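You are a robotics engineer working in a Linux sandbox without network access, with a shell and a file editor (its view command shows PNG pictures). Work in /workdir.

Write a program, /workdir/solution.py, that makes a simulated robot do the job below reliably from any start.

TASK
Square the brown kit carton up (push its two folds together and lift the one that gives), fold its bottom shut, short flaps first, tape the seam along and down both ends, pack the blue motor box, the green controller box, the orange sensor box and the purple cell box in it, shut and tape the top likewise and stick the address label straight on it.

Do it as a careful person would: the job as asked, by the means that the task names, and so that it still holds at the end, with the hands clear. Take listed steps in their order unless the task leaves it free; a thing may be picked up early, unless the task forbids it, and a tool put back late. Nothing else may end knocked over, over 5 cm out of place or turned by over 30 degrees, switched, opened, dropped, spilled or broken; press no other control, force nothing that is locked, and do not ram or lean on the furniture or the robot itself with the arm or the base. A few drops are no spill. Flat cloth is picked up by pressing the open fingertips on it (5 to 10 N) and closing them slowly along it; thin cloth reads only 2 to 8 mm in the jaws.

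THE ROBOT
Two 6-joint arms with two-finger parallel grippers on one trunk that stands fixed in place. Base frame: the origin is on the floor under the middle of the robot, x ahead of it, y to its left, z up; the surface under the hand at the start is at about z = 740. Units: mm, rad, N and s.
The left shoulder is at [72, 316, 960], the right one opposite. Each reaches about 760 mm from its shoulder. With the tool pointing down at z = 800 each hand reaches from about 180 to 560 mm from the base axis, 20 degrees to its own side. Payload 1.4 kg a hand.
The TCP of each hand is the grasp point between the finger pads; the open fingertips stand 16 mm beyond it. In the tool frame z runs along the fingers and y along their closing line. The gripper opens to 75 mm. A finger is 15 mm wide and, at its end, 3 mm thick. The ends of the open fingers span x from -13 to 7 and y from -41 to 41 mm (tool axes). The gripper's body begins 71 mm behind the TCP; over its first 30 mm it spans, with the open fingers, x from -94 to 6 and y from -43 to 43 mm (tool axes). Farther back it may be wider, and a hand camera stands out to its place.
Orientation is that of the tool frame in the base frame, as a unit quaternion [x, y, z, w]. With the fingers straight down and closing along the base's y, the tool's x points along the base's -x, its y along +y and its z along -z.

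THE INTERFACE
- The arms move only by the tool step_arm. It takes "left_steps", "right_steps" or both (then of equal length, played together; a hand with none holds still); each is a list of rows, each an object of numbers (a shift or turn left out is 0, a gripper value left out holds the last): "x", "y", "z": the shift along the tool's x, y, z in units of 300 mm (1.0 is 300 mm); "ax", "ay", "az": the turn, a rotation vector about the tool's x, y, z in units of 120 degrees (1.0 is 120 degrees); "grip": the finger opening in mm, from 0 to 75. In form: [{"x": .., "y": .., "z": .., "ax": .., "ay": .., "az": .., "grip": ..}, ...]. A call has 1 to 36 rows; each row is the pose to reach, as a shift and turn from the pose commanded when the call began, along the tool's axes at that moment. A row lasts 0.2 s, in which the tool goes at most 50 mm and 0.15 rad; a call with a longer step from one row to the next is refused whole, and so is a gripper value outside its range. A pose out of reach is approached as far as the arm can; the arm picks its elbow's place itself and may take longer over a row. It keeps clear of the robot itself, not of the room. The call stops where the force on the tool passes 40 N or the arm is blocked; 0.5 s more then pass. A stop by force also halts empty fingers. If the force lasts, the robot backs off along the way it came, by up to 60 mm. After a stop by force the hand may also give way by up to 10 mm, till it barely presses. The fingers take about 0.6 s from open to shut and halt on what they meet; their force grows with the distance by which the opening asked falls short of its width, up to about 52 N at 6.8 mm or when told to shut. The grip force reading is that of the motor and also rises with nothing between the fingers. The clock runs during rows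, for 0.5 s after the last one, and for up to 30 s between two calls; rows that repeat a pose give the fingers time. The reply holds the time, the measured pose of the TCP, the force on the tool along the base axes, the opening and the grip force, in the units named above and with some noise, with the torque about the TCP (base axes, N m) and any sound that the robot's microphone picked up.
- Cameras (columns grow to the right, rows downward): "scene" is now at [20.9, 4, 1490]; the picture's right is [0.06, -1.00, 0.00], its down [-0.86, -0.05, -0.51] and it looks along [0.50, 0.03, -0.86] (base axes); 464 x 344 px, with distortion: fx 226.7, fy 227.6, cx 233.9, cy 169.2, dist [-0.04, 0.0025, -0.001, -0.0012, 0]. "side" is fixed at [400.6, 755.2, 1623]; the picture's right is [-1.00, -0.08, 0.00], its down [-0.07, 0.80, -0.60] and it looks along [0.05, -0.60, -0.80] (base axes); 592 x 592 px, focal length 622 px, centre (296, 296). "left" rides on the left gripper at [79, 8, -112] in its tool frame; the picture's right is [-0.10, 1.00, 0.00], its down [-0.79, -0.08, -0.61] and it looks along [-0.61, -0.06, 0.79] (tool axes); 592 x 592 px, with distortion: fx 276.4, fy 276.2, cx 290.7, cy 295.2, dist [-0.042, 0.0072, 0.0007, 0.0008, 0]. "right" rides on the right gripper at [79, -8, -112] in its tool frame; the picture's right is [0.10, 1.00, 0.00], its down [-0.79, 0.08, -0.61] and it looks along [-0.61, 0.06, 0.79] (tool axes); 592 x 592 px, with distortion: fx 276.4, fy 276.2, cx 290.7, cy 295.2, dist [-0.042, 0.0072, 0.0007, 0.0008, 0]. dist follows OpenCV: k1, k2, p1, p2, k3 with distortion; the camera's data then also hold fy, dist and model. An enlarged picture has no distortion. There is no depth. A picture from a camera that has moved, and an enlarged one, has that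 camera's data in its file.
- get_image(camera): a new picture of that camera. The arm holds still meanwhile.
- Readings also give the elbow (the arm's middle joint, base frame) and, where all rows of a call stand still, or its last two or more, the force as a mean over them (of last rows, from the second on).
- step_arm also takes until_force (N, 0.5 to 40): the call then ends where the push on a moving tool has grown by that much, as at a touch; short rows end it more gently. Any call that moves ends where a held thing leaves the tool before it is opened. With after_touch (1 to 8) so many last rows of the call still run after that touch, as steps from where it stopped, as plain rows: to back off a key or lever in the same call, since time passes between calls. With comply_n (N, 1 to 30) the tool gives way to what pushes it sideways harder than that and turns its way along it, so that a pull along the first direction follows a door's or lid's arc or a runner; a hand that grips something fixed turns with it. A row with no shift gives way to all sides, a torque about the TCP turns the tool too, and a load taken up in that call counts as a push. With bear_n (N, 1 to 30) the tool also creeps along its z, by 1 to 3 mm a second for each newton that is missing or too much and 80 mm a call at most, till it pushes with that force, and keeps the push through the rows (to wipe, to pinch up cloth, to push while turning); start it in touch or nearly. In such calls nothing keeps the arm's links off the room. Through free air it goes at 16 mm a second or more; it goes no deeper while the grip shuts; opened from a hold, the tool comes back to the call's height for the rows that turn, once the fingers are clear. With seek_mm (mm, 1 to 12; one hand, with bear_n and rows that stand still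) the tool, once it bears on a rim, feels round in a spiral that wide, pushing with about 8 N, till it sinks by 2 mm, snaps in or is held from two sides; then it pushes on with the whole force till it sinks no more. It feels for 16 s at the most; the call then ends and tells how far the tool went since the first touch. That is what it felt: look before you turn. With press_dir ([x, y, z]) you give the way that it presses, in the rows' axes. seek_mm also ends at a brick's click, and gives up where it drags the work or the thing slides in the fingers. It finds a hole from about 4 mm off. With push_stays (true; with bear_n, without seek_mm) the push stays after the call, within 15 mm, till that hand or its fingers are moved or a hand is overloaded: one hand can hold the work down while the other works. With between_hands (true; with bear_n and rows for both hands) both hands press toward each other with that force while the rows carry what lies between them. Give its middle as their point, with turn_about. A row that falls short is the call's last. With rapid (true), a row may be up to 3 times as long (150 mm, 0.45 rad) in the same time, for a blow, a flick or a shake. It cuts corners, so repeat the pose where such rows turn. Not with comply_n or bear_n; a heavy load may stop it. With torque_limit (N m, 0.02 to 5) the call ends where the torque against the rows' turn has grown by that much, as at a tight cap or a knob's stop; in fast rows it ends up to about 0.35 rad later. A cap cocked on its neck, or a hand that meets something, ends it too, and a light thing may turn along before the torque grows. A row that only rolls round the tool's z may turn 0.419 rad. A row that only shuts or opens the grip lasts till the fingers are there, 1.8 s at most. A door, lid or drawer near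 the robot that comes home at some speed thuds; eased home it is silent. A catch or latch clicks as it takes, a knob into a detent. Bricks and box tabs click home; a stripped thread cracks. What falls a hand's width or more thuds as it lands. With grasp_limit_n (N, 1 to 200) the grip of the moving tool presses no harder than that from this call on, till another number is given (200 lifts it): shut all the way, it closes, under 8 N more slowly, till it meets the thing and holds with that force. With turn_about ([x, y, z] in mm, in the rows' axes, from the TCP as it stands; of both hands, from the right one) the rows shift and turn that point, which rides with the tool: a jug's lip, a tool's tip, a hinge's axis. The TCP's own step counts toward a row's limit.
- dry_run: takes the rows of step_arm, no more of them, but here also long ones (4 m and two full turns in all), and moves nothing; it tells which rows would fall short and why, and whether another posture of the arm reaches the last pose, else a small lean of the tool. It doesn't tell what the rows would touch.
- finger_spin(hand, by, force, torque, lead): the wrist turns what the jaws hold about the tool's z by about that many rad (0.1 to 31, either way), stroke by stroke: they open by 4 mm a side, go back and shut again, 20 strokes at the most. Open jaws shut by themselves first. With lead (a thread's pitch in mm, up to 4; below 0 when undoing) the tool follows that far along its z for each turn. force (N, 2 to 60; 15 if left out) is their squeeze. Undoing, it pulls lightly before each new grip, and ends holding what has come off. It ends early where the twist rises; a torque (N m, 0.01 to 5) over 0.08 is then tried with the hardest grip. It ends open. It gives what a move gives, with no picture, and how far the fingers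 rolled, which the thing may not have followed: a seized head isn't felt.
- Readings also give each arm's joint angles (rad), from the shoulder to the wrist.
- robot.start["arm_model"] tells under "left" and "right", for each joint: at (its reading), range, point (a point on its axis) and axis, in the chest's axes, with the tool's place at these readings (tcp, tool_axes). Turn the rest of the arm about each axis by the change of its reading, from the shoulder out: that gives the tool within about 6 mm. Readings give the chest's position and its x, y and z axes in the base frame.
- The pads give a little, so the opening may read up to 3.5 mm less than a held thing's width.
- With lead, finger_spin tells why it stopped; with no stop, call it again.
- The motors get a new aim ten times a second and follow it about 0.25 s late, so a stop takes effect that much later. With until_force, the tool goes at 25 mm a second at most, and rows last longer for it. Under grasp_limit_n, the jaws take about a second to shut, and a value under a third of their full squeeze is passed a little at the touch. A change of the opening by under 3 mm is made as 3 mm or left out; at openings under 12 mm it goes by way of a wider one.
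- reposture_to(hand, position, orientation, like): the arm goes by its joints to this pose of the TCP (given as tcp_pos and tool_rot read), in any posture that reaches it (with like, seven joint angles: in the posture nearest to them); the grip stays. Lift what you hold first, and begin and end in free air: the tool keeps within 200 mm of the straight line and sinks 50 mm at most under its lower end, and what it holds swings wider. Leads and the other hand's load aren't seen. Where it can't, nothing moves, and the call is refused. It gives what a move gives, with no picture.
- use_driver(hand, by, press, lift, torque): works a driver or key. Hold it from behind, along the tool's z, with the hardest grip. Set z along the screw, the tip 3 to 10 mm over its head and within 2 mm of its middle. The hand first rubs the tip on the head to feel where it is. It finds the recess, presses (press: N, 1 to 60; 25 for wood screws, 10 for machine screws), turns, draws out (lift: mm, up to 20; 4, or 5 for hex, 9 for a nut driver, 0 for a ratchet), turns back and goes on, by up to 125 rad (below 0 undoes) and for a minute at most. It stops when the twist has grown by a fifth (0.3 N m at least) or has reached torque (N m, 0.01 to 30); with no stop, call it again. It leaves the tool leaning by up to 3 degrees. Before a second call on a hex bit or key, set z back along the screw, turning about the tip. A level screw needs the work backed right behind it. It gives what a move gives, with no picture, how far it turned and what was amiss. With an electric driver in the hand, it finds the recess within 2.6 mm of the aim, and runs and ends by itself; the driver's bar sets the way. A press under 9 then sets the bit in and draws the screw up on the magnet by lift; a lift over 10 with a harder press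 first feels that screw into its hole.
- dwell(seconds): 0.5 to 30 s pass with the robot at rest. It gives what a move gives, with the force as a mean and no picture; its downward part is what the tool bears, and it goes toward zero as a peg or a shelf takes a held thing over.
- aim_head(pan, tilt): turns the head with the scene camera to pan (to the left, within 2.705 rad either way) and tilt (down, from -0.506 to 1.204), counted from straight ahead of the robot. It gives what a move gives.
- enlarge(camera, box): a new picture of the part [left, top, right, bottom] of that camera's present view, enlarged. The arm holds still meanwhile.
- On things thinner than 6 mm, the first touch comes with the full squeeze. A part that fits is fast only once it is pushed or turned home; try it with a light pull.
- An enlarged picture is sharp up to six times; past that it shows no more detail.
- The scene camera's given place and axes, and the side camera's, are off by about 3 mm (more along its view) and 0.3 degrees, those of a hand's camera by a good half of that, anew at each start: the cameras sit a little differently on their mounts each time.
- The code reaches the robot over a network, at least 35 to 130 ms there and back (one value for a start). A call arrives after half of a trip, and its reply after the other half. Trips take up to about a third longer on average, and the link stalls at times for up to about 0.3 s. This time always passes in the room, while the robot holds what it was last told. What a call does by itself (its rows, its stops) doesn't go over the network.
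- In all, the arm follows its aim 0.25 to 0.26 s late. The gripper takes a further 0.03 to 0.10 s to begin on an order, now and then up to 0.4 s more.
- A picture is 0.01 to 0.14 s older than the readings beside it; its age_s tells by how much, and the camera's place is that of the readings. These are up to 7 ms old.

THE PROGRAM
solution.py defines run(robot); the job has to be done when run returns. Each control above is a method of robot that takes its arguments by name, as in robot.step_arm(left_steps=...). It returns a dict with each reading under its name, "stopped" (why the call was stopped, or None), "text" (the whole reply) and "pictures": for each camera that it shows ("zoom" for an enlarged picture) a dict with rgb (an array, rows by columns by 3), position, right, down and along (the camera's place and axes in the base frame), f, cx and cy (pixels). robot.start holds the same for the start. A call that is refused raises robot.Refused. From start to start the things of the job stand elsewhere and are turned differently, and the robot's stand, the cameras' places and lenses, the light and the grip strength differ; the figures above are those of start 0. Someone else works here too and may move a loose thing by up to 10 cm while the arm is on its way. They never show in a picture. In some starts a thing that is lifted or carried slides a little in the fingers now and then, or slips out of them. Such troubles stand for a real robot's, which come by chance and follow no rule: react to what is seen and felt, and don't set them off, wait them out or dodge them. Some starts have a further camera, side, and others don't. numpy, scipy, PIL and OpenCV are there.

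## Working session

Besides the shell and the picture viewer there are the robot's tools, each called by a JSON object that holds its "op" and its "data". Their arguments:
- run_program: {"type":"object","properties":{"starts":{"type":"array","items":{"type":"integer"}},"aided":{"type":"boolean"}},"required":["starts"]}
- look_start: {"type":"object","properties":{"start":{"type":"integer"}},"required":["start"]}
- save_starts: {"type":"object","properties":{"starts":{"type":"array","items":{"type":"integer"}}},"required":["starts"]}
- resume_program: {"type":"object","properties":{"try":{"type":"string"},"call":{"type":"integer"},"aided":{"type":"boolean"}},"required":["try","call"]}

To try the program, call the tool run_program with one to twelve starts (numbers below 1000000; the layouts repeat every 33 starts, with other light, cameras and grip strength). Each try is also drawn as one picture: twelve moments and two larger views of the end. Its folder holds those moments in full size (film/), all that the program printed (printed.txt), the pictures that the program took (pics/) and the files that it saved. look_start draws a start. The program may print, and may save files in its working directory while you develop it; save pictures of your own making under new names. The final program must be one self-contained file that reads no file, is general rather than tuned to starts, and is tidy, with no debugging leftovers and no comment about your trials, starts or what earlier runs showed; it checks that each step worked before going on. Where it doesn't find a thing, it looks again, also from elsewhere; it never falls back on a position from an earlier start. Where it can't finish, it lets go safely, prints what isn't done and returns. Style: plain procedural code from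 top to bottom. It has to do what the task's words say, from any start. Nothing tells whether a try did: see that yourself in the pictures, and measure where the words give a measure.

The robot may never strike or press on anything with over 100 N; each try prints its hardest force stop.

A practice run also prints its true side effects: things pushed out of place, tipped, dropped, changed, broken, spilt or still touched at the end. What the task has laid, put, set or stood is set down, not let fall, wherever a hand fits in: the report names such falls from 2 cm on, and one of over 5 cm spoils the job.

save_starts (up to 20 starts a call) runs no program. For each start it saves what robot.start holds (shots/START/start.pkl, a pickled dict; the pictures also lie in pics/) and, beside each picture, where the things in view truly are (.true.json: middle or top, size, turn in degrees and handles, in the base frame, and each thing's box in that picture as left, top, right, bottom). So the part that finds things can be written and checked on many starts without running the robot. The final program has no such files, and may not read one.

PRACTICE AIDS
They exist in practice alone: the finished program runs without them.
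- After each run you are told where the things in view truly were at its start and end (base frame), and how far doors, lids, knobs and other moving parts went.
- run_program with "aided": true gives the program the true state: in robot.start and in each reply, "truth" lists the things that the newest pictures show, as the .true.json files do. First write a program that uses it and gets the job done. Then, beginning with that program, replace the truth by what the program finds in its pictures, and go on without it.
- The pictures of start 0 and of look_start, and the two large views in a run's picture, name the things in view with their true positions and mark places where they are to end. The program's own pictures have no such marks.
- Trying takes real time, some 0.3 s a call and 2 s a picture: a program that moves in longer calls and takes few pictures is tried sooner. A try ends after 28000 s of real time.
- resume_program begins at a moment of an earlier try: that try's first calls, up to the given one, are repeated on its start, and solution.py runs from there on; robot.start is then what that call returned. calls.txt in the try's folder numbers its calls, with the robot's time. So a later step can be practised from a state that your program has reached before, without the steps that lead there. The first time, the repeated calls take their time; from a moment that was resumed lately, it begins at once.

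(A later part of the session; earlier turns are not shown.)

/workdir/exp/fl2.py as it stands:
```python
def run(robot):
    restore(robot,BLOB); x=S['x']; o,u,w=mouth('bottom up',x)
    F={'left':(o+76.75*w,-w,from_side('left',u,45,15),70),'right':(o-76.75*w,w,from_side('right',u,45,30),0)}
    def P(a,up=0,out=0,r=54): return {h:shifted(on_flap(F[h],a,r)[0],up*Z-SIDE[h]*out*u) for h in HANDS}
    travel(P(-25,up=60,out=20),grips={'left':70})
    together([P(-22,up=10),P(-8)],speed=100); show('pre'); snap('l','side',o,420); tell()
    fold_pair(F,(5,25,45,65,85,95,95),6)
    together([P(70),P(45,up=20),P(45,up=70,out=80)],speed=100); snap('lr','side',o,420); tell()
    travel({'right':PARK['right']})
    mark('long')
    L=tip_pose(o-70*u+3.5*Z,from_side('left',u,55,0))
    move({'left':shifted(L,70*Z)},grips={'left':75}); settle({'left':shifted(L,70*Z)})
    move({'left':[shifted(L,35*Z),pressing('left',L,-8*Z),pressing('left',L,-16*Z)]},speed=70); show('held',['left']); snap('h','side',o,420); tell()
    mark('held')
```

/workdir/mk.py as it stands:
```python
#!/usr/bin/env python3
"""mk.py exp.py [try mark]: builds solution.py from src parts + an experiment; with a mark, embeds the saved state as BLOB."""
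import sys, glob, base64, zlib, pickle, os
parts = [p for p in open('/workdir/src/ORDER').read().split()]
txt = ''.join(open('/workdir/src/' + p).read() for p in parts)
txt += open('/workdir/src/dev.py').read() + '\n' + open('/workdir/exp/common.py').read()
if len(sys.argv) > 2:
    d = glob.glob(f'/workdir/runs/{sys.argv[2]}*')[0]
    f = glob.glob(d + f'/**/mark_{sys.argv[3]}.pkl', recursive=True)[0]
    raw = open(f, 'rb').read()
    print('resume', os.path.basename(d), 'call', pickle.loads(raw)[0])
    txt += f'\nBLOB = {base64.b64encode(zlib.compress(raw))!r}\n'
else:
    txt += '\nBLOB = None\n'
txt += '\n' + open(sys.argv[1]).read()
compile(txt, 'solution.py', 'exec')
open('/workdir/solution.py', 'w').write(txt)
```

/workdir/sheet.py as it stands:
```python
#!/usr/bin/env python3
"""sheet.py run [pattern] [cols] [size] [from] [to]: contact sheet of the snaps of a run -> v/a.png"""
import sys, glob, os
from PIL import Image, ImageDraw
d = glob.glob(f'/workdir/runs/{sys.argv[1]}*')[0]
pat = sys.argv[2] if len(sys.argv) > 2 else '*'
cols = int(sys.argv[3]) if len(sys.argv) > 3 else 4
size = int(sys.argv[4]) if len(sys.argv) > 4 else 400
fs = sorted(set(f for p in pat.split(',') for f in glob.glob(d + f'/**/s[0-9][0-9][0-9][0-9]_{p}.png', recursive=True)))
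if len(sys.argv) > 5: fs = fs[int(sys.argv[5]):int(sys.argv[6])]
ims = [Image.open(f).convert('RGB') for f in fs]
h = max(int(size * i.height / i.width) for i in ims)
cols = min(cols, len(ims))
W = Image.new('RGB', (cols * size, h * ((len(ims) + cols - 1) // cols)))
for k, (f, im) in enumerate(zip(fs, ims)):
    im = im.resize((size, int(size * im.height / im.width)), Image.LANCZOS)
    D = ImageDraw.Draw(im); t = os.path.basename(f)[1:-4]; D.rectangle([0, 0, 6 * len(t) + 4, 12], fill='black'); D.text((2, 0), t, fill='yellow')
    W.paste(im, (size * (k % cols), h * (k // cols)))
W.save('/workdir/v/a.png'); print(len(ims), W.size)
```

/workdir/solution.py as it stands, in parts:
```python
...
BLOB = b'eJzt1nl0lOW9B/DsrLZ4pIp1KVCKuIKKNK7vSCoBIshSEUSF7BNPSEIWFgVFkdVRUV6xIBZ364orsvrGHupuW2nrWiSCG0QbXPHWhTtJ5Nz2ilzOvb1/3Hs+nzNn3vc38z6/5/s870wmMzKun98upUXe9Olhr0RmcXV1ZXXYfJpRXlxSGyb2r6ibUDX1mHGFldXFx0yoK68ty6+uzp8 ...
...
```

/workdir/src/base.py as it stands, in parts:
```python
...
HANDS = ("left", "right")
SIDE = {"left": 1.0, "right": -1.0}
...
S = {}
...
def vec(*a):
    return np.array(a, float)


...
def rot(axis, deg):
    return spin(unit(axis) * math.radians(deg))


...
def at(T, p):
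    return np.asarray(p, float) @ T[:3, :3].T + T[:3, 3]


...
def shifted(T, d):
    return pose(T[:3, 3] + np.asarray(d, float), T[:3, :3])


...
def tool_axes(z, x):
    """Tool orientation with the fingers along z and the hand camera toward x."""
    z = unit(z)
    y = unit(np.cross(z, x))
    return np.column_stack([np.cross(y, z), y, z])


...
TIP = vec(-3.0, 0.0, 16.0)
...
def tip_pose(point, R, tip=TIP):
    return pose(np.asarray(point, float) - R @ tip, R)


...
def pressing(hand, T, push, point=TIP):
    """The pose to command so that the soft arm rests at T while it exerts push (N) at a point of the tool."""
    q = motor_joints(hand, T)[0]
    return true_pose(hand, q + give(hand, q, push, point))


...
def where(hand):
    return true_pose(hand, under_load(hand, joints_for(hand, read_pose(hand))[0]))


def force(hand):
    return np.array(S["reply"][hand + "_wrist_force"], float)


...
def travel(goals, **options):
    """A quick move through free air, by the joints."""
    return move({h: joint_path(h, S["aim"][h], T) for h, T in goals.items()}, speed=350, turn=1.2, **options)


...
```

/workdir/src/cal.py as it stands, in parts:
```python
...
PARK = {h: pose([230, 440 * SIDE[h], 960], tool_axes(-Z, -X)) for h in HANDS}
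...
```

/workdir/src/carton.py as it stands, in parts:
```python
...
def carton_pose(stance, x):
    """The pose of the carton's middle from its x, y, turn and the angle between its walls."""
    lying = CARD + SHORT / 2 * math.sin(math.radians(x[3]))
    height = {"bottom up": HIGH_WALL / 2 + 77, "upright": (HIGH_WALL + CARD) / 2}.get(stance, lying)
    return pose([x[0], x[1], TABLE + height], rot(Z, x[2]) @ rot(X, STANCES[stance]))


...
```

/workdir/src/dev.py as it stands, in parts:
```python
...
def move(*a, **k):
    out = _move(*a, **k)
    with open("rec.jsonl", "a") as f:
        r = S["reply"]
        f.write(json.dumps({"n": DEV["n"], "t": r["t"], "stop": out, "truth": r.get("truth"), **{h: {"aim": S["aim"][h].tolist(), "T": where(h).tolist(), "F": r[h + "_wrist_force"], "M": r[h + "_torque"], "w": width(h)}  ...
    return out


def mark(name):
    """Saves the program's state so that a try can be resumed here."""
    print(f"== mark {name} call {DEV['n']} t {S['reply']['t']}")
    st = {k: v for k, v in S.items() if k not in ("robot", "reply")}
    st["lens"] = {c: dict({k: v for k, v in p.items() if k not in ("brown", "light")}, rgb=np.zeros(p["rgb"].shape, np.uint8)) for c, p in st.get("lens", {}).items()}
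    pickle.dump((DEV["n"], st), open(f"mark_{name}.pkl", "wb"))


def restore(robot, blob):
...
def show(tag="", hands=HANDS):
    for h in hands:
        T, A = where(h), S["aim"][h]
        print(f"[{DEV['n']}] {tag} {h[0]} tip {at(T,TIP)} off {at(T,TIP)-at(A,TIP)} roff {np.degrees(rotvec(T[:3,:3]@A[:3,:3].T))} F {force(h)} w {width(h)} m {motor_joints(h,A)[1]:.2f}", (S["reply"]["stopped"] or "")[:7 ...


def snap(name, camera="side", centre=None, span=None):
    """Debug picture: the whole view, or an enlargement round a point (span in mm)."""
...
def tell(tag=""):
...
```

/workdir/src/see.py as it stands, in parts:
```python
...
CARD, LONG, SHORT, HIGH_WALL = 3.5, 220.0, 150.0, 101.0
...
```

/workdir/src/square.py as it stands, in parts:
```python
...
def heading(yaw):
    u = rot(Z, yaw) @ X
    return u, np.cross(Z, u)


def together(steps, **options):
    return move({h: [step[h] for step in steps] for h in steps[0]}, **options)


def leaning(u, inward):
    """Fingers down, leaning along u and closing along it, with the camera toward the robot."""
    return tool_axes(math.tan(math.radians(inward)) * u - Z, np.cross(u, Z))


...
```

```bash
cd /workdir; cat runs/053_start45/out.txt; ./sheet.py 053 '*' 5 330
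```

```text
[128] 90{'left': ([94.0, 50.0], 3.4, [3.0, -0.0, 4.0]), 'right': ([93.0, 49.0], 3.7, [1.0, 0.0, 3.0])} carton ([362.0, 0.0, 866.0], -89.0, 90) bw=91.1 lbf=97.8 ltf=1.2 lw=88.9 rbf=98.9 rtf=1.0 rw=88.9
[130] 115{'left': ([117.0, 51.0], 3.1, [-2.0, -0.0, 1.0]), 'right': ([116.0, 50.0], 3.5, [4.0, 3.0, 4.0])} carton ([362.0, 0.0, 866.0], -89.0, 90) bw=91.1 lbf=123.0 ltf=1.2 lw=88.9 rbf=126.4 rtf=1.0 rw=88.9
[132] 135{'left': ([133.0, 55.0], 3.0, [-5.0, -0.0, 0.0]), 'right': ([133.0, 54.0], 3.4, [-3.0, 1.0, 2.0])} carton ([362.0, 0.0, 866.0], -89.0, 90) bw=91.1 lbf=138.8 ltf=1.2 lw=88.9 rbf=142.6 rtf=1.0 rw=88.9
[134] 150{'left': ([145.0, 55.0], 3.1, [-2.0, -1.0, 2.0]), 'right': ([145.0, 52.0], 3.4, [-0.0, 3.0, -1.0])} carton ([362.0, 0.0, 866.0], -89.0, 90) bw=91.1 lbf=150.9 ltf=1.2 lw=88.9 rbf=155.0 rtf=1.0 rw=88.9
[136] 160{'left': ([154.0, 54.0], 3.1, [-0.0, -2.0, 0.0]), 'right': ([153.0, 51.0], 3.5, [1.0, 4.0, 2.0])} carton ([362.0, 0.0, 866.0], -89.0, 90) bw=91.1 lbf=159.6 ltf=1.2 lw=88.9 rbf=163.0 rtf=1.0 rw=88.9
[138] 168{'left': ([160.0, 53.0], 3.3, [2.0, -4.0, 1.0]), 'right': ([155.0, 51.0], 4.0, [2.0, 5.0, 3.0])} carton ([363.0, 0.0, 867.0], -89.0, 90) bw=91.1 lbf=166.8 ltf=1.2 lw=88.9 rbf=165.5 rtf=1.0 rw=88.9
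[138] deep l tip [454.8  90.  866.8] off [  6.5 -23.5   8.7] roff [-4.7 -1.8 -1.3] F [ 2.1 -4.5  0.8] w 0.0 m 0.71 
[138] deep r tip [456.8 -84.9 871. ] off [ 7.3 27.8 13.1] roff [ 5.4 -2.2  1.7] F [2.3 5.3 2.8] w 0.0 m 0.62 
[140]  carton ([363.0, 0.0, 866.0], -89.0, 90) bw=91.1 lbf=166.9 ltf=1.2 lw=88.9 rbf=165.5 rtf=1.0 rw=88.9
[142]  carton ([363.0, 0.0, 866.0], -89.0, 90) bw=91.1 lbf=99.5 ltf=1.2 lw=88.9 rbf=99.2 rtf=1.0 rw=88.9
[144]  carton ([363.0, 0.0, 866.0], -89.0, 90) bw=91.1 lbf=99.5 ltf=1.2 lw=88.9 rbf=99.2 rtf=1.0 rw=88.9
== mark short call 144 t 177.5
9 (1650, 660)
```

View /workdir/v/a.png

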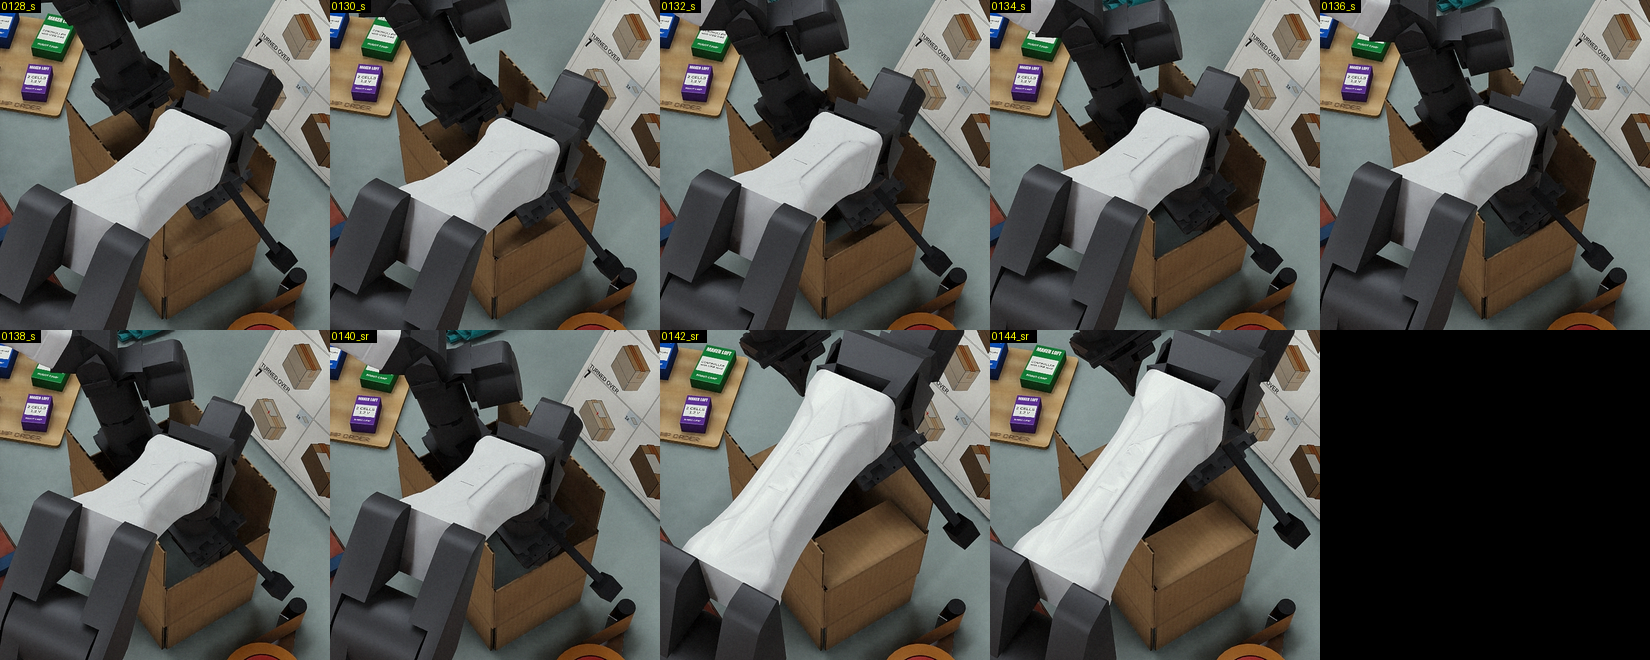

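```bash
cd /workdir; ./mk.py exp/fl2.py 053 short; ./dry.py
```

```text
resume 053_start45 call 144
dry ok, t 18
```

{"op": "resume_program", "data": {"try": "053_start45", "call": 144, "aided": true}}

```text
start 45: the program ran to its end; ended at 204 s after 24 calls; force stops 0; side effects: kit carton front bottom is still touched; kit carton back bottom is still touched; picture: runs/054_start45/film.png
truly, at the start (base frame, mm): brown kit carton middle [479.0, 34.0, 742.0], turned -90.0 degrees; blue motor box middle [431.0, 501.0, 762.0], turned -42.0 degrees; brown kit carton inside top [435.0, 34.0, 818.0], turned -90.0 degrees; green controller box middle [499.0, 429.0, 759.0], turned -49.0 degrees; orange sensor box middle [354.0, 425.0, 760.0], turned -51.0 degrees; purple cell box middle [424.0, 353.0, 759.0], turned -40.0 degrees; address label middle [529.0, -450.0, 815.0], turned -90.0 degrees; red tape gun middle [476.0, -295.0, 769.0], turned 0.0 degrees; label feeder middle [555.0, -450.0, 777.0], turned -90.0 degrees; brown kit carton right bottom flap middle [394.0, -151.0, 744.0], turned to -0.0 degrees (shut 90.0, open 0.0); order board middle [425.0, 425.0, 744.0], turned -45.0 degrees; brown kit carton back bottom flap middle [390.0, -116.0, 751.0], turned to 0.0 degrees (shut 90.0, open 0.0); brown kit carton right wall middle [479.0, -151.0, 744.0], turned to 2.0 degrees (shut 90.0, open 0.0); brown kit carton back wall middle [479.0, -116.0, 751.0], turned to 178.0 degrees (shut 90.0, open 0.0); brown kit carton back top flap middle [568.0, -116.0, 751.0], turned to 0.0 degrees (shut 90.0, open 0.0)
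truly, at the end (base frame, mm): brown kit carton middle [342.0, 108.0, 865.0], turned -98.0 degrees; blue motor box middle [431.0, 501.0, 762.0], turned -42.0 degrees; brown kit carton inside top [418.0, 97.0, 910.0], turned -98.0 degrees; green controller box middle [499.0, 429.0, 759.0], turned -49.0 degrees; orange sensor box middle [354.0, 425.0, 760.0], turned -51.0 degrees; purple cell box middle [424.0, 353.0, 759.0], turned -40.0 degrees; address label middle [529.0, -450.0, 815.0], turned -90.0 degrees; brown kit carton front bottom flap middle [380.0, 102.0, 916.0], turned to 90.5 degrees (shut 90.0, open 0.0); brown kit carton right bottom flap middle [409.0, 20.0, 907.0], turned to 98.5 degrees (shut 90.0, open 0.0); brown kit carton left bottom flap middle [426.0, 167.0, 907.0], turned to 98.8 degrees (shut 90.0, open 0.0); brown kit carton back bottom flap middle [488.0, 80.0, 955.0], turned to 7.1 degrees (shut 90.0, open 0.0); brown kit carton back wall middle [493.0, 80.0, 866.0], turned to 92.6 degrees (shut 90.0, open 0.0); brown kit carton right wall middle [402.0, -17.0, 866.0], turned to 87.4 degrees (shut 90.0, open 0.0); brown kit carton left wall middle [433.0, 204.0, 866.0], turned to 87.4 degrees (shut 90.0, open 0.0); brown kit carton front top flap middle [350.0, 106.0, 777.0], turned to 10.9 degrees (shut 90.0, open 0.0); brown kit carton back top flap middle [494.0, 80.0, 778.0], turned to -0.6 degrees (shut 90.0, open 0.0)
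truly, parts that move: brown kit carton right bottom flap turns from 90 (shut) to 0 (open) degrees: -0 at the start, -0 to 165.5 on the way, 98.5 at the end; brown kit carton back bottom flap turns from 90 (shut) to 0 (open) degrees: 0 at the start, 0 to 24.4 on the way, 7.1 at the end; brown kit carton right wall turns from 90 (shut) to 0 (open) degrees: 2 at the start, 2 to 89.7 on the way, 87.4 at the end; brown kit carton back wall turns from 90 (shut) to 0 (open) degrees: 178 at the start, 90.3 to 178 on the way, 92.6 at the end; brown kit carton back top flap turns from 90 (shut) to 0 (open) degrees: 0 at the start, -0.6 to 5.9 on the way, -0.6 at the end; brown kit carton left bottom flap turns from 90 (shut) to 0 (open) degrees: 71.7 at the start, 71.7 to 166.9 on the way, 98.8 at the end; brown kit carton front bottom flap turns from 90 (shut) to 0 (open) degrees: 0.1 at the start, 0.1 to 90.9 on the way, 90.5 at the end; brown kit carton left wall turns from 90 (shut) to 0 (open) degrees: 88.9 at the start, 87.4 to 89.7 on the way, 87.4 at the end
```

```bash
cd /workdir; cat runs/054_start45/out.txt; ./sheet.py 054 '*' 5 330
```

```text
[146] pre l tip [498.8   3.5 957.7] off [ 0.   2.2 -4. ] roff [ 0.6  0.8 -0.4] F [ 6.6 -2.4  2. ] w 70.2 m 0.57 
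[146] pre r tip [351.1   2.3 972.7] off [-3.   1.4  2. ] roff [-0.1  0.   0.1] F [-0.7 -0.1  2.1] w 0.0 m 0.89 
[147]  carton ([363.0, 0.0, 866.0], -89.0, 90) bw=91.1 lbf=99.5 lw=88.9 rbf=99.2 rw=88.9
[149] 5{'left': ([15.0, 49.0], 5.1, [7.0, -1.0, 0.0]), 'right': ([8.0, 56.0], 5.5, [-6.0, 1.0, 2.0])} carton ([365.0, -2.0, 867.0], -87.0, 90) bbf=12.0 bw=92.6 fbf=10.5 lbf=99.5 lw=87.4 rbf=99.2 rw=87.4
[151] 25{'left': ([22.0, 50.0], 5.3, [7.0, -2.0, 2.0]), 'right': ([19.0, 55.0], 6.8, [-8.0, -2.0, 5.0])} carton ([362.0, -2.0, 866.0], -86.0, 90) bbf=15.2 btf=1.8 bw=92.6 fbf=25.2 lbf=99.5 lw=87.4 rbf=99.2 rw=87.4
[153] 45{'left': ([30.0, 51.0], 6.3, [6.0, 0.0, 4.0]), 'right': ([40.0, 48.0], 7.9, [-6.0, 1.0, 4.0])} carton ([358.0, -2.0, 866.0], -87.0, 90) bbf=17.8 bw=91.7 fbf=50.2 ftf=2.3 lbf=99.5 lw=88.3 rbf=99.2 rw=88.3
[155] 65{'left': ([34.0, 54.0], 8.5, [6.0, -1.0, 8.0]), 'right': ([70.0, 51.0], 7.2, [-2.0, 1.0, 6.0])} carton ([355.0, -2.0, 866.0], -88.0, 90) bbf=20.6 bw=90.7 fbf=78.7 ftf=3.1 lbf=99.5 lw=89.3 rbf=99.2 rtf=1.0 rw=89.3
[157] 85{'left': ([36.0, 54.0], 12.3, [-0.0, 3.0, 14.0]), 'right': ([84.0, 55.0], 7.3, [-0.0, -0.0, 8.0])} carton ([356.0, -2.0, 866.0], -88.0, 90) bbf=22.5 bw=90.3 fbf=90.9 ftf=2.0 lbf=99.7 lw=89.7 rbf=99.2 rtf=1.0 rw=89.7
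[159] 95{'left': ([33.0, 51.0], 15.0, [-2.0, 3.0, 20.0]), 'right': ([84.0, 61.0], 8.3, [-2.0, -2.0, 10.0])} carton ([362.0, -2.0, 866.0], -88.0, 90) bbf=24.1 bw=90.3 fbf=90.9 ftf=-2.1 lbf=99.7 lw=89.7 rbf=99.2 rtf=1.0 rw=89.7
[162]  carton ([340.0, 83.0, 894.0], -90.0, 84) bbf=6.4 bw=91.0 fbf=50.2 lbf=99.4 ltf=1.2 lw=89.0 rbf=99.1 rw=89.0
== mark long call 163 t 197.2
[167] held l tip [403.3  71.8 918.6] off [  4.5 -39.   71.1] roff [-14.   -1.3  -0.4] F [-1.   0.  19.7] w 75.0 m 0.77 
[168]  carton ([342.0, 108.0, 865.0], -98.0, 90) bbf=7.1 bw=92.6 fbf=90.5 ftf=10.9 lbf=98.8 lw=87.4 rbf=98.5 rw=87.4
== mark held call 168 t 203.5
9 (1650, 660)
```

View /workdir/v/a.png

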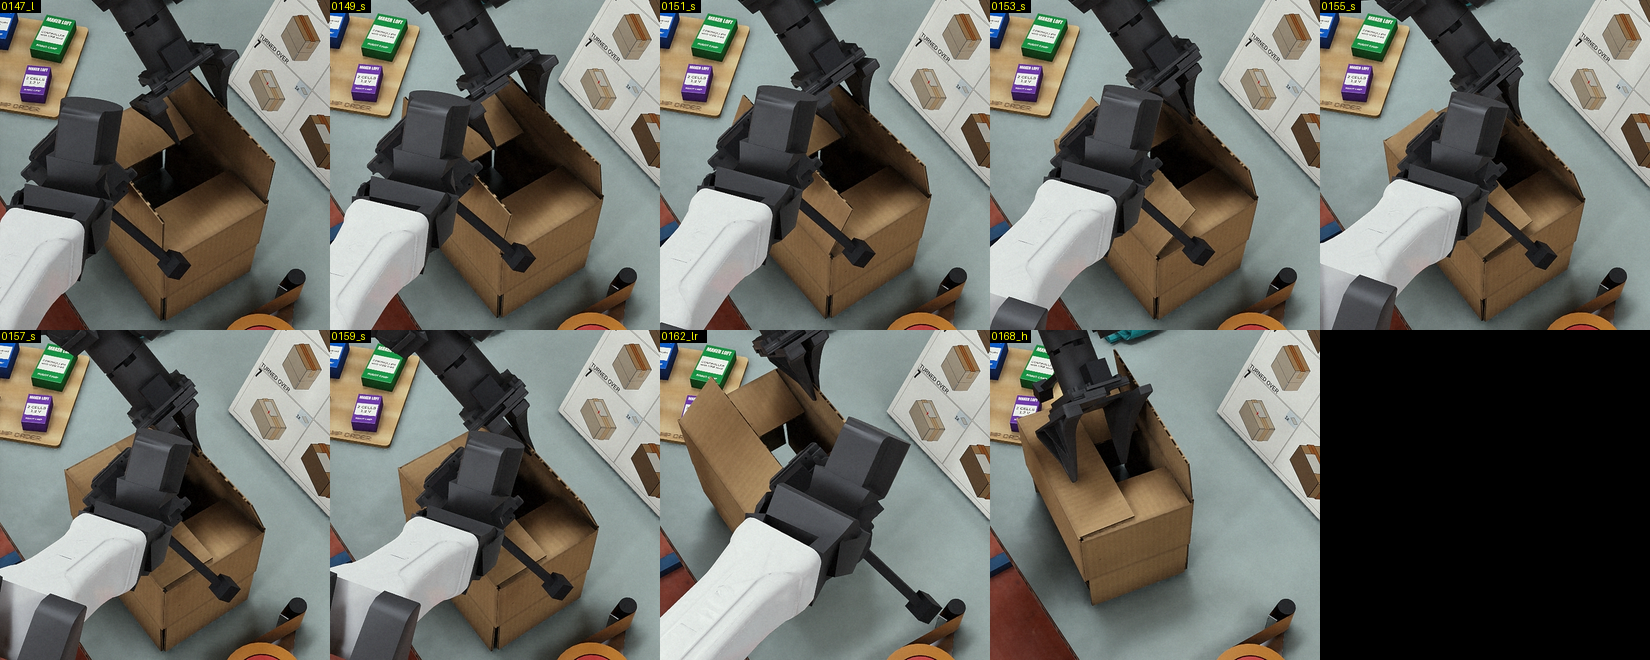

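```bash
cd /workdir; cat > src/flaps.py <<'EOF'


# ---------------------------------------------------------------- folding flaps

STRADDLE = 42


def mouth(stance, x):
    """The middle of the carton's upper opening, the way along its seam (to the right) and the way across it (ahead)."""
    return at(carton_pose(stance, x), [0, 0, 0]) + HIGH_WALL / 2 * Z, *heading(x[2])


def from_side(hand, u, lean, ahead):
    """Fingers pointing down, inward from the hand's own side and a little ahead, with the camera outward."""
    inward = SIDE[hand] * u
    return rot(u, ahead) @ tool_axes(math.sin(math.radians(lean)) * inward - math.cos(math.radians(lean)) * Z, -inward)


def on_flap(hinge, inward, angle, R, tip=TIP, radius=54):
    """A fingertip on the outside of a flap that is folded in by an angle: the tool's pose, the way into the flap, the fingertip."""
    a = math.radians(angle)
    along, into = math.cos(a) * Z + math.sin(a) * inward, math.cos(a) * inward - math.sin(a) * Z
    return tip_pose(hinge + radius * along - np.interp(angle, (110, 165), (5, 11)) * into, R, tip), into, tip


def fold_pair(steps, push):
    """Each hand folds its flap in step by step, pushing as hard as the crease turns out to need."""
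    push = dict.fromkeys(HANDS, push)
    for step in steps:
        if move({h: pressing(h, T, push[h] * into, tip) for h, (T, into, tip) in step.items()}, speed=110):
            return
        for h, (T, into, tip) in step.items():
            soft = (at(pressing(h, T, into, tip), tip) - at(T, tip)) @ into
            push[h] = float(np.clip(push[h] + 0.8 * (at(T, tip) - at(where(h), tip)) @ into / soft, 2, 14))
        snap('s','side',vec(440,0,918),420); tell(str({h:((at(where(h), tip)-at(T, tip)).round().tolist(),round(push[h],1),force(h).round(0).tolist()) for h,(T,into,tip) in step.items()}))


def fold_short_flaps(o, u, w, deepest):
    def step(angle):
        return {h: on_flap(o - SIDE[h] * (LONG + CARD) / 2 * u - CARD * Z + 12 * w, SIDE[h] * u, angle,
                           from_side(h, u, np.interp(angle, (110, 165), (30, 11)), 12)) for h in HANDS}

    def free(angle, up=0):
        return {h: shifted(s[0], up * Z) for h, s in step(angle).items()}

    travel(free(-35, 60), grips={h: 0 for h in HANDS})
    together([free(-30), free(-8)], speed=100)
    fold_pair([step(a) for a in (5, 25, 45, 65, 85, 105, 125, deepest - 15, deepest)], 5)
    together([free(deepest - 15), free(125), free(100), free(60, 20), free(60, 90)], speed=120)


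def seam_hold(o, u, along):
    return tip_pose(o + along * u + 5 * Z, from_side("left", u, 45, 0))


def fold_long_flaps(o, u, w, along=-60):
    """Folds both long flaps down; the left hand ends astride the seam and holds them there."""
    middle, half = o + along * u, (SHORT + CARD) / 2

    def step(far, near):
        return {"left": on_flap(middle + half * w, -w, far, from_side("left", u, 45, np.interp(far, (30, 80), (12, 0))), TIP + STRADDLE / 2 * Y),
                "right": on_flap(middle - half * w, w, near, rot(u, 50) @ leaning(u, -35))}

    def free(angle, up=0):
        return {h: shifted(s[0], up * Z) for h, s in step(angle, angle).items()}

    travel(free(-18, 60), grips={"left": STRADDLE, "right": 0})
    together([free(-18, 10), free(-8)], speed=100); show('pre'); snap('l','side',o,420); tell()
    fold_pair([step(*a) for a in ((5, 5), (25, 25), (42, 48), (55, 75), (70, 92), (88, 92))], 6)
    move({"left": pressing("left", seam_hold(o, u, along), -18 * Z)}, speed=80)
    R = where("right")
    move({"right": [R, shifted(R, 25 * Z + 25 * u - 25 * w), shifted(R, 60 * Z + 120 * u - 60 * w)]}, speed=150)
EOF
cat > exp/fl2.py <<'EOF'
def run(robot):
    restore(robot,BLOB); x=S['x']; o,u,w=mouth('bottom up',x)
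    fold_long_flaps(o,u,w)
    travel({'right':PARK['right']}); show('held',['left']); snap('h','side',o,420); tell()
    mark('held')
EOF
./mk.py exp/fl2.py 053 short; ./dry.py -v
```

```text
resume 053_start45 call 144
145 l m 0.26 q [ 20.  31.  59.  58.  53. -68.] r m 0.37 q [ 29.  23.  67.  64.  73. -49.]
146 l m 0.32 q [ 20.  30.  64.  54.  53. -68.] r m 0.95 q [ 51.   2. 121.   2.  97.  29.]
147 l m 0.54 q [ 21.  27.  79.  45.  52. -67.] r m 0.96 q [ 48.   4. 120.  -1.  97.  27.]
148 l m 0.70 q [ 22.  21.  88.  42.  53. -65.] r m 1.03 q [ 45.   9. 116.  -0.  94.  26.]
149 l m 0.72 q [ 22.  21.  89.  42.  53. -65.] r m 1.04 q [ 44.  10. 116.  -1.  93.  25.]
150 l m 0.74 q [ 22.  21.  90.  43.  53. -64.] r m 1.04 q [ 42.  17. 115.  -4.  90.  24.]
151 l m 0.74 q [ 22.  23.  90.  45.  51. -63.] r m 1.02 q [ 42.  19. 117.  -7.  90.  24.]
152 l m 0.76 q [ 22.  24.  91.  44.  51. -63.] r m 1.02 q [ 42.  19. 117.  -7.  90.  24.]
153 l m 0.66 q [ 22.  29.  96.  50.  59. -63.]
154 r m 0.70 q [ 31. -13. 135.   7.  81.  17.]
155 r m 0.25 q [-33.  -0. 110.  74.  90. -34.]
dry ok, t 14
```

{"op": "resume_program", "data": {"try": "053_start45", "call": 144, "aided": true}}

```text
start 45: the program ran to its end; ended at 196 s after 19 calls; force stops 0; side effects: kit carton left bottom is still touched; kit carton back bottom is still touched; picture: runs/055_start45/film.png
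truly, at the start (base frame, mm): brown kit carton middle [479.0, 34.0, 742.0], turned -90.0 degrees; blue motor box middle [431.0, 501.0, 762.0], turned -42.0 degrees; brown kit carton inside top [435.0, 34.0, 818.0], turned -90.0 degrees; green controller box middle [499.0, 429.0, 759.0], turned -49.0 degrees; orange sensor box middle [354.0, 425.0, 760.0], turned -51.0 degrees; purple cell box middle [424.0, 353.0, 759.0], turned -40.0 degrees; address label middle [529.0, -450.0, 815.0], turned -90.0 degrees; red tape gun middle [476.0, -295.0, 769.0], turned 0.0 degrees; label feeder middle [555.0, -450.0, 777.0], turned -90.0 degrees; brown kit carton right bottom flap middle [394.0, -151.0, 744.0], turned to -0.0 degrees (shut 90.0, open 0.0); order board middle [425.0, 425.0, 744.0], turned -45.0 degrees; brown kit carton back bottom flap middle [390.0, -116.0, 751.0], turned to 0.0 degrees (shut 90.0, open 0.0); brown kit carton right wall middle [479.0, -151.0, 744.0], turned to 2.0 degrees (shut 90.0, open 0.0); brown kit carton back wall middle [479.0, -116.0, 751.0], turned to 178.0 degrees (shut 90.0, open 0.0); brown kit carton back top flap middle [568.0, -116.0, 751.0], turned to 0.0 degrees (shut 90.0, open 0.0)
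truly, at the end (base frame, mm): brown kit carton middle [288.0, -34.0, 866.0], turned -81.0 degrees; blue motor box middle [431.0, 501.0, 762.0], turned -42.0 degrees; brown kit carton inside top [364.0, -22.0, 911.0], turned -81.0 degrees; green controller box middle [499.0, 429.0, 759.0], turned -49.0 degrees; orange sensor box middle [354.0, 425.0, 760.0], turned -51.0 degrees; purple cell box middle [424.0, 353.0, 759.0], turned -40.0 degrees; address label middle [529.0, -450.0, 815.0], turned -90.0 degrees; brown kit carton left bottom flap middle [353.0, 63.0, 889.0], turned to 129.6 degrees (shut 90.0, open 0.0); brown kit carton left wall middle [347.0, 92.0, 866.0], turned to 92.4 degrees (shut 90.0, open 0.0); brown kit carton back bottom flap middle [441.0, -4.0, 955.0], turned to -3.0 degrees (shut 90.0, open 0.0); brown kit carton back wall middle [439.0, -4.0, 866.0], turned to 87.6 degrees (shut 90.0, open 0.0); brown kit carton left top flap middle [347.0, 91.0, 781.0], turned to 1.2 degrees (shut 90.0, open 0.0); brown kit carton front bottom flap middle [317.0, -30.0, 942.0], turned to 48.9 degrees (shut 90.0, open 0.0); brown kit carton back top flap middle [444.0, -3.0, 778.0], turned to -7.3 degrees (shut 90.0, open 0.0); brown kit carton right bottom flap middle [374.0, -93.0, 907.0], turned to 99.0 degrees (shut 90.0, open 0.0); brown kit carton front top flap middle [291.0, -34.0, 778.0], turned to 4.2 degrees (shut 90.0, open 0.0)
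truly, parts that move: brown kit carton right bottom flap turns from 90 (shut) to 0 (open) degrees: -0 at the start, -0 to 99.2 on the way, 99 at the end; brown kit carton back bottom flap turns from 90 (shut) to 0 (open) degrees: 0 at the start, -5 to 12.9 on the way, -3 at the end; brown kit carton right wall turns from 90 (shut) to 0 (open) degrees: 2 at the start, 2 to 92.5 on the way, 92.5 at the end; brown kit carton back wall turns from 90 (shut) to 0 (open) degrees: 178 at the start, 87.5 to 178 on the way, 87.6 at the end; brown kit carton back top flap turns from 90 (shut) to 0 (open) degrees: 0 at the start, -8.5 to 0.8 on the way, -7.3 at the end; brown kit carton left bottom flap turns from 90 (shut) to 0 (open) degrees: 99.5 at the start, 99.4 to 129.6 on the way, 129.6 at the end; brown kit carton front bottom flap turns from 90 (shut) to 0 (open) degrees: 0.1 at the start, 0.1 to 89.5 on the way, 48.9 at the end; brown kit carton left wall turns from 90 (shut) to 0 (open) degrees: 88.9 at the start, 87.4 to 92.5 on the way, 92.4 at the end
```

```bash
cd /workdir; cat runs/055_start45/out.txt; ./sheet.py 055 '*' 4 380
```

```text
[146] pre l tip [511.6  63.5 964.1] off [-0.2  2.1 -2.3] roff [0.4 0.2 0. ] F [ 5.4 -1.2  2.1] w 42.6 m 0.51 
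[146] pre r tip [353.3  63.  975.9] off [-0.6  2.1  5.1] roff [ 0.4 -0.5  0.1] F [-1.2  0.6  1.1] w 0.0 m 0.94 
[147]  carton ([363.0, 0.0, 866.0], -89.0, 90) bw=91.1 lbf=99.5 ltf=1.2 lw=88.9 rbf=99.2
[149] {'left': ([-11.0, 1.0, -7.0], 4.8, [0.0, 1.0, -2.0]), 'right': ([6.0, -1.0, 10.0], 5.2, [-6.0, -2.0, 2.0])} carton ([362.0, 2.0, 866.0], -88.0, 90) bbf=9.3 bw=92.5 fbf=12.4 lbf=99.5 ltf=1.2 lw=87.5 rbf=99.2
[151] {'left': ([5.0, 1.0, -3.0], 5.0, [4.0, 0.0, 0.0]), 'right': ([2.0, 2.0, 10.0], 5.7, [-6.0, -1.0, 4.0])} carton ([362.0, 3.0, 867.0], -88.0, 90) bbf=12.6 bw=92.6 fbf=24.8 lbf=99.5 ltf=1.2 lw=87.4 rbf=99.2
[153] {'left': ([13.0, 1.0, 5.0], 6.0, [9.0, -1.0, 4.0]), 'right': ([-2.0, 2.0, 8.0], 7.0, [-4.0, -0.0, 5.0])} carton ([357.0, 2.0, 866.0], -88.0, 90) bbf=12.9 bw=92.3 fbf=47.5 ftf=4.8 lbf=99.5 ltf=1.2 lw=87.7 rbf=99.2 rw=87.7
[155] {'left': ([1.0, 2.0, -1.0], 6.0, [4.0, 1.0, 4.0]), 'right': ([-4.0, -2.0, -8.0], 6.3, [-1.0, 1.0, 6.0])} carton ([316.0, -10.0, 866.0], -82.0, 90) bbf=1.9 btf=-1.6 bw=92.6 fbf=82.2 lbf=99.4 ltf=1.2 lw=87.4 rbf=99.1 rw=87.4
[157] {'left': ([-28.0, 13.0, -22.0], 3.0, [-4.0, 1.0, 2.0]), 'right': ([-9.0, -9.0, -18.0], 4.8, [2.0, 1.0, 5.0])} carton ([300.0, -17.0, 866.0], -79.0, 90) bbf=1.0 btf=-1.8 bw=92.6 fbf=88.6 lbf=110.7 ltf=1.2 lw=87.4 rbf=99.1 rw=87.4
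[159] {'left': ([-13.0, 12.0, -5.0], 2.2, [-5.0, 4.0, 3.0]), 'right': ([-7.0, -10.0, -18.0], 3.3, [-0.0, 1.0, 4.0])} carton ([301.0, -17.0, 866.0], -80.0, 90) bbf=-2.3 bw=92.6 fbf=88.2 lbf=110.1 ltf=1.2 lw=87.4 rbf=99.1 rw=87.4
[162] held l tip [424.2  79.1 908.7] off [ 33.4 -28.8  61.2] roff [-10.3  -9.8  -0.3] F [ 0.1  2.2 16.7] w 42.3 m 0.62 
[163]  carton ([288.0, -34.0, 866.0], -81.0, 90) bbf=-3.0 btf=-7.3 bw=87.6 fbf=48.9 ftf=4.2 lbf=129.6 ltf=1.2 lw=92.4 rbf=99.0
== mark held call 163 t 196.2
8 (1520, 760)
```

View /workdir/v/a.png

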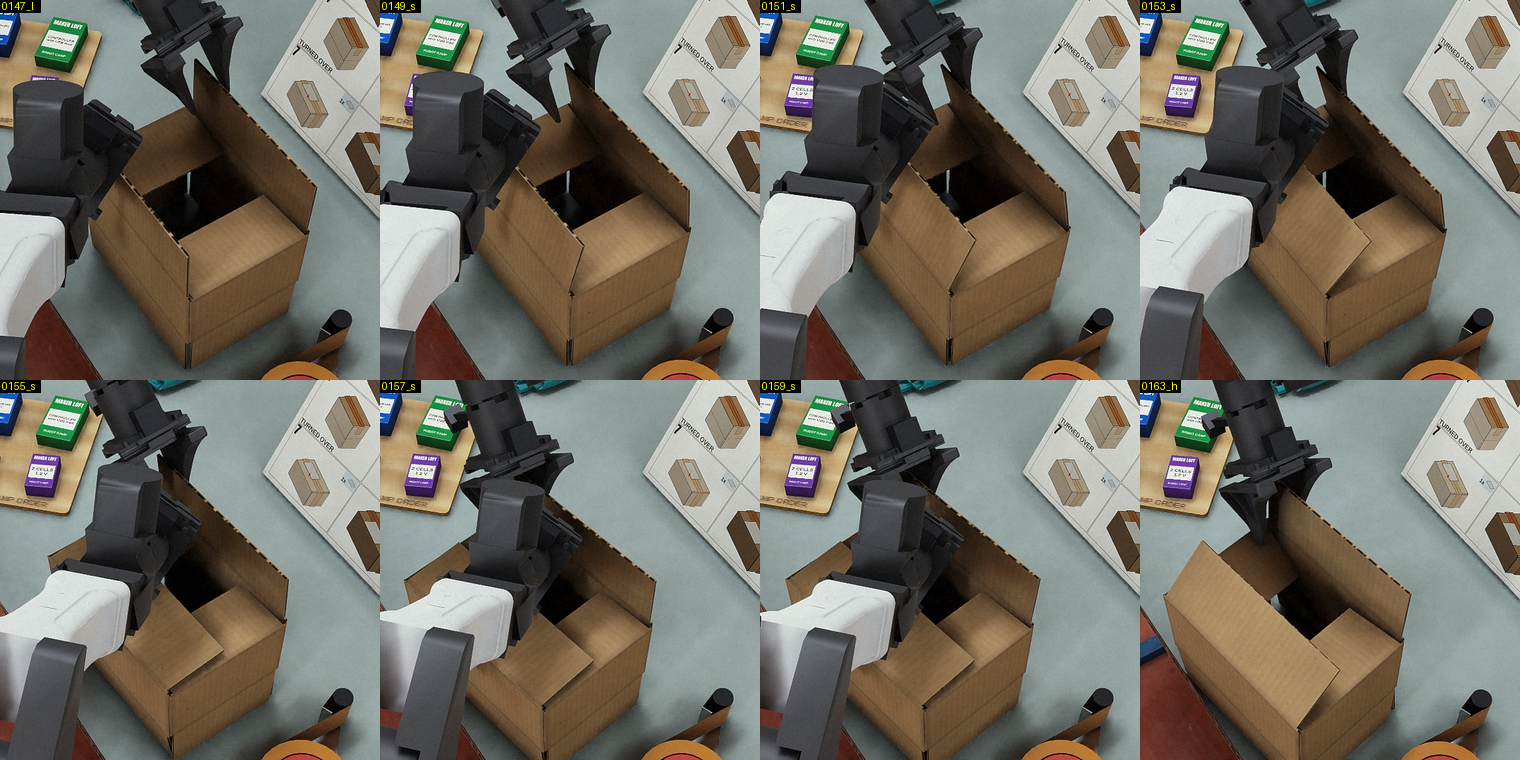

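```bash
cd /workdir; python3 - <<'EOF'
s=open('/workdir/src/flaps.py').read()
a=s.index('def fold_pair'); b=s.index('def fold_short_flaps')
s=s[:a]+'''def fold(steps, push, brace=None):
    """Hands fold flaps in step by step, pushing as hard as the creases turn out to need.
    brace is a hand that holds against that, with its pose, its fingertip and its downward push."""
    push = dict.fromkeys(steps[0], push)
    for step in steps:
        goal = {h: pressing(h, T, push[h] * into, tip) for h, (T, into, tip) in step.items()}
        if brace:
            hand, T, tip, down = brace
            goal[hand] = pressing(hand, T, sum(-push[h] * step[h][1] for h in step) * (1, 1, 0) - down * Z, tip)
        if move(goal, speed=110):
            return
        for h, (T, into, tip) in step.items():
            soft = (at(pressing(h, T, into, tip), tip) - at(T, tip)) @ into
            push[h] = float(np.clip(push[h] + 0.8 * (at(T, tip) - at(where(h), tip)) @ into / soft, 3, 14))
        snap('s','side',vec(440,0,918),420); tell(str({h:((at(where(h), tip)-at(T, tip)).round().tolist(),round(push[h],1),force(h).round(0).tolist()) for h,(T,into,tip) in step.items()}))


'''+s[b:]
s=s.replace('fold_pair([step(a) for a in (5, 25','fold([step(a) for a in (5, 25')
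a=s.index('def fold_long_flaps')
s=s[:a]+'''def fold_long_flaps(o, u, w, along=-60):
    """Folds both long flaps down; the left hand ends astride the seam and holds them there."""
    middle, half, hook = o + along * u, (SHORT + CARD) / 2, TIP + STRADDLE / 2 * Y

    def far(angle, radius=58):
        return on_flap(middle + half * w, -w, angle, from_side("left", u, 45, np.interp(angle, (30, 80), (12, 0))), hook, radius)

    def near(angle):
        return on_flap(middle - half * w, w, angle, rot(u, 50) @ leaning(u, -35), TIP, 54)

    travel({"left": shifted(far(-18)[0], 55 * Z), "right": shifted(near(-18)[0], 55 * Z)}, grips={"left": STRADDLE, "right": 0})
    move({"left": [far(-22, 50)[0], far(-8, 48)[0]], "right": [near(-22)[0], near(-8)[0]]}, speed=100)
    fold([{"right": near(a)} for a in (5, 25, 48, 70, 90)], 6, ("left", far(8, 48)[0], hook, 0))
    move({"left": far(0)[0], "right": pressing("right", near(90)[0], -15 * Z)}, speed=100)
    fold([{"left": far(a)} for a in (10, 25, 45, 65, 88)], 8, ("right", near(90)[0], TIP, 15))
    move({"left": pressing("left", seam_hold(o, u, along), -17 * Z), "right": pressing("right", near(90)[0], -7 * Z)}, speed=80)
    R = where("right")
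    move({"right": [R, shifted(R, 25 * Z + 25 * u - 25 * w), shifted(R, 60 * Z + 120 * u - 60 * w)]}, speed=150)
'''
open('/workdir/src/flaps.py','w').write(s)
EOF
./mk.py exp/fl2.py 053 short; ./dry.py
```

```text
resume 053_start45 call 144
dry ok, t 20
```

{"op": "resume_program", "data": {"try": "053_start45", "call": 144, "aided": true}}

```text
start 45: the program ran to its end; ended at 200 s after 18 calls; force stops 0; side effects: kit carton left bottom is still touched; kit carton back bottom is still touched; picture: runs/056_start45/film.png
truly, at the start (base frame, mm): brown kit carton middle [479.0, 34.0, 742.0], turned -90.0 degrees; blue motor box middle [431.0, 501.0, 762.0], turned -42.0 degrees; brown kit carton inside top [435.0, 34.0, 818.0], turned -90.0 degrees; green controller box middle [499.0, 429.0, 759.0], turned -49.0 degrees; orange sensor box middle [354.0, 425.0, 760.0], turned -51.0 degrees; purple cell box middle [424.0, 353.0, 759.0], turned -40.0 degrees; address label middle [529.0, -450.0, 815.0], turned -90.0 degrees; red tape gun middle [476.0, -295.0, 769.0], turned 0.0 degrees; label feeder middle [555.0, -450.0, 777.0], turned -90.0 degrees; brown kit carton right bottom flap middle [394.0, -151.0, 744.0], turned to -0.0 degrees (shut 90.0, open 0.0); order board middle [425.0, 425.0, 744.0], turned -45.0 degrees; brown kit carton back bottom flap middle [390.0, -116.0, 751.0], turned to 0.0 degrees (shut 90.0, open 0.0); brown kit carton right wall middle [479.0, -151.0, 744.0], turned to 2.0 degrees (shut 90.0, open 0.0); brown kit carton back wall middle [479.0, -116.0, 751.0], turned to 178.0 degrees (shut 90.0, open 0.0); brown kit carton back top flap middle [568.0, -116.0, 751.0], turned to 0.0 degrees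 (shut 90.0, open 0.0)
truly, at the end (base frame, mm): brown kit carton middle [288.0, -34.0, 866.0], turned -84.0 degrees; blue motor box middle [431.0, 501.0, 762.0], turned -42.0 degrees; brown kit carton inside top [364.0, -25.0, 911.0], turned -84.0 degrees; green controller box middle [499.0, 429.0, 759.0], turned -49.0 degrees; orange sensor box middle [354.0, 425.0, 760.0], turned -51.0 degrees; purple cell box middle [424.0, 353.0, 759.0], turned -40.0 degrees; address label middle [529.0, -450.0, 815.0], turned -90.0 degrees; brown kit carton left bottom flap middle [356.0, 61.0, 888.0], turned to 130.4 degrees (shut 90.0, open 0.0); brown kit carton left wall middle [351.0, 89.0, 866.0], turned to 92.4 degrees (shut 90.0, open 0.0); brown kit carton back bottom flap middle [439.0, -10.0, 955.0], turned to 0.7 degrees (shut 90.0, open 0.0); brown kit carton back wall middle [440.0, -10.0, 866.0], turned to 87.6 degrees (shut 90.0, open 0.0); brown kit carton left top flap middle [351.0, 89.0, 781.0], turned to 1.2 degrees (shut 90.0, open 0.0); brown kit carton front bottom flap middle [315.0, -30.0, 943.0], turned to 46.3 degrees (shut 90.0, open 0.0); brown kit carton back top flap middle [444.0, -10.0, 778.0], turned to -6.9 degrees (shut 90.0, open 0.0); brown kit carton right bottom flap middle [370.0, -96.0, 907.0], turned to 99.1 degrees (shut 90.0, open 0.0); brown kit carton front top flap middle [290.0, -33.0, 778.0], turned to 3.7 degrees (shut 90.0, open 0.0)
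truly, parts that move: brown kit carton right bottom flap turns from 90 (shut) to 0 (open) degrees: -0 at the start, -0 to 99.2 on the way, 99.1 at the end; brown kit carton back bottom flap turns from 90 (shut) to 0 (open) degrees: 0 at the start, 0 to 9.8 on the way, 0.7 at the end; brown kit carton right wall turns from 90 (shut) to 0 (open) degrees: 2 at the start, 2 to 92.5 on the way, 92.5 at the end; brown kit carton back wall turns from 90 (shut) to 0 (open) degrees: 178 at the start, 87.5 to 178 on the way, 87.6 at the end; brown kit carton back top flap turns from 90 (shut) to 0 (open) degrees: 0 at the start, -6.9 to 1.4 on the way, -6.9 at the end; brown kit carton left bottom flap turns from 90 (shut) to 0 (open) degrees: 99.5 at the start, 99.5 to 130.8 on the way, 130.4 at the end; brown kit carton front bottom flap turns from 90 (shut) to 0 (open) degrees: 0.1 at the start, 0.1 to 90.8 on the way, 46.3 at the end; brown kit carton left wall turns from 90 (shut) to 0 (open) degrees: 88.9 at the start, 87.4 to 92.4 on the way, 92.4 at the end
```

```bash
cd /workdir; cat runs/056_start45/out.txt; ./sheet.py 056 '*' 6 280
```

```text
[148] {'right': ([6.0, -0.0, 10.0], 5.1, [-8.0, -4.0, 1.0])} carton ([361.0, 2.0, 866.0], -88.0, 90) bbf=9.3 bw=92.6 fbf=12.9 lbf=99.5 ltf=1.2 lw=87.4 rbf=99.2
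[150] {'right': ([2.0, 3.0, 10.0], 5.7, [-8.0, -2.0, 2.0])} carton ([365.0, 5.0, 866.0], -89.0, 90) bbf=9.8 btf=1.4 bw=92.6 fbf=21.5 lbf=99.5 ltf=1.2 lw=87.4 rbf=99.2
[152] {'right': ([1.0, 4.0, 12.0], 7.2, [-8.0, -1.0, 3.0])} carton ([365.0, 5.0, 866.0], -89.0, 90) bbf=9.8 bw=92.6 fbf=39.2 lbf=99.5 ltf=1.2 lw=87.4 rbf=99.2 rw=87.4
[154] {'right': ([3.0, 5.0, 10.0], 8.2, [-2.0, 1.0, 8.0])} carton ([364.0, 5.0, 866.0], -89.0, 90) bbf=8.1 bw=92.6 fbf=67.8 ftf=1.0 lbf=99.5 ltf=1.2 lw=87.4 rbf=99.2 rw=87.4
[156] {'right': ([-3.0, 3.0, 10.0], 9.0, [-4.0, -2.0, 10.0])} carton ([360.0, 5.0, 866.0], -89.0, 90) bbf=3.1 bw=92.6 fbf=90.5 ftf=3.6 lbf=99.5 ltf=1.2 lw=87.4 rbf=99.2 rw=87.4
[161] held l tip [412.   72.5 908.5] off [ 17.9 -32.6  57.6] roff [-10.5  -6.9  -1.4] F [-0.2  1.6 16.7] w 42.6 m 0.63 
[162]  carton ([288.0, -34.0, 866.0], -84.0, 90) btf=-6.9 bw=87.6 fbf=46.3 ftf=3.7 lbf=130.4 ltf=1.2 lw=92.4 rbf=99.1
== mark held call 162 t 200.3
6 (1680, 280)
```

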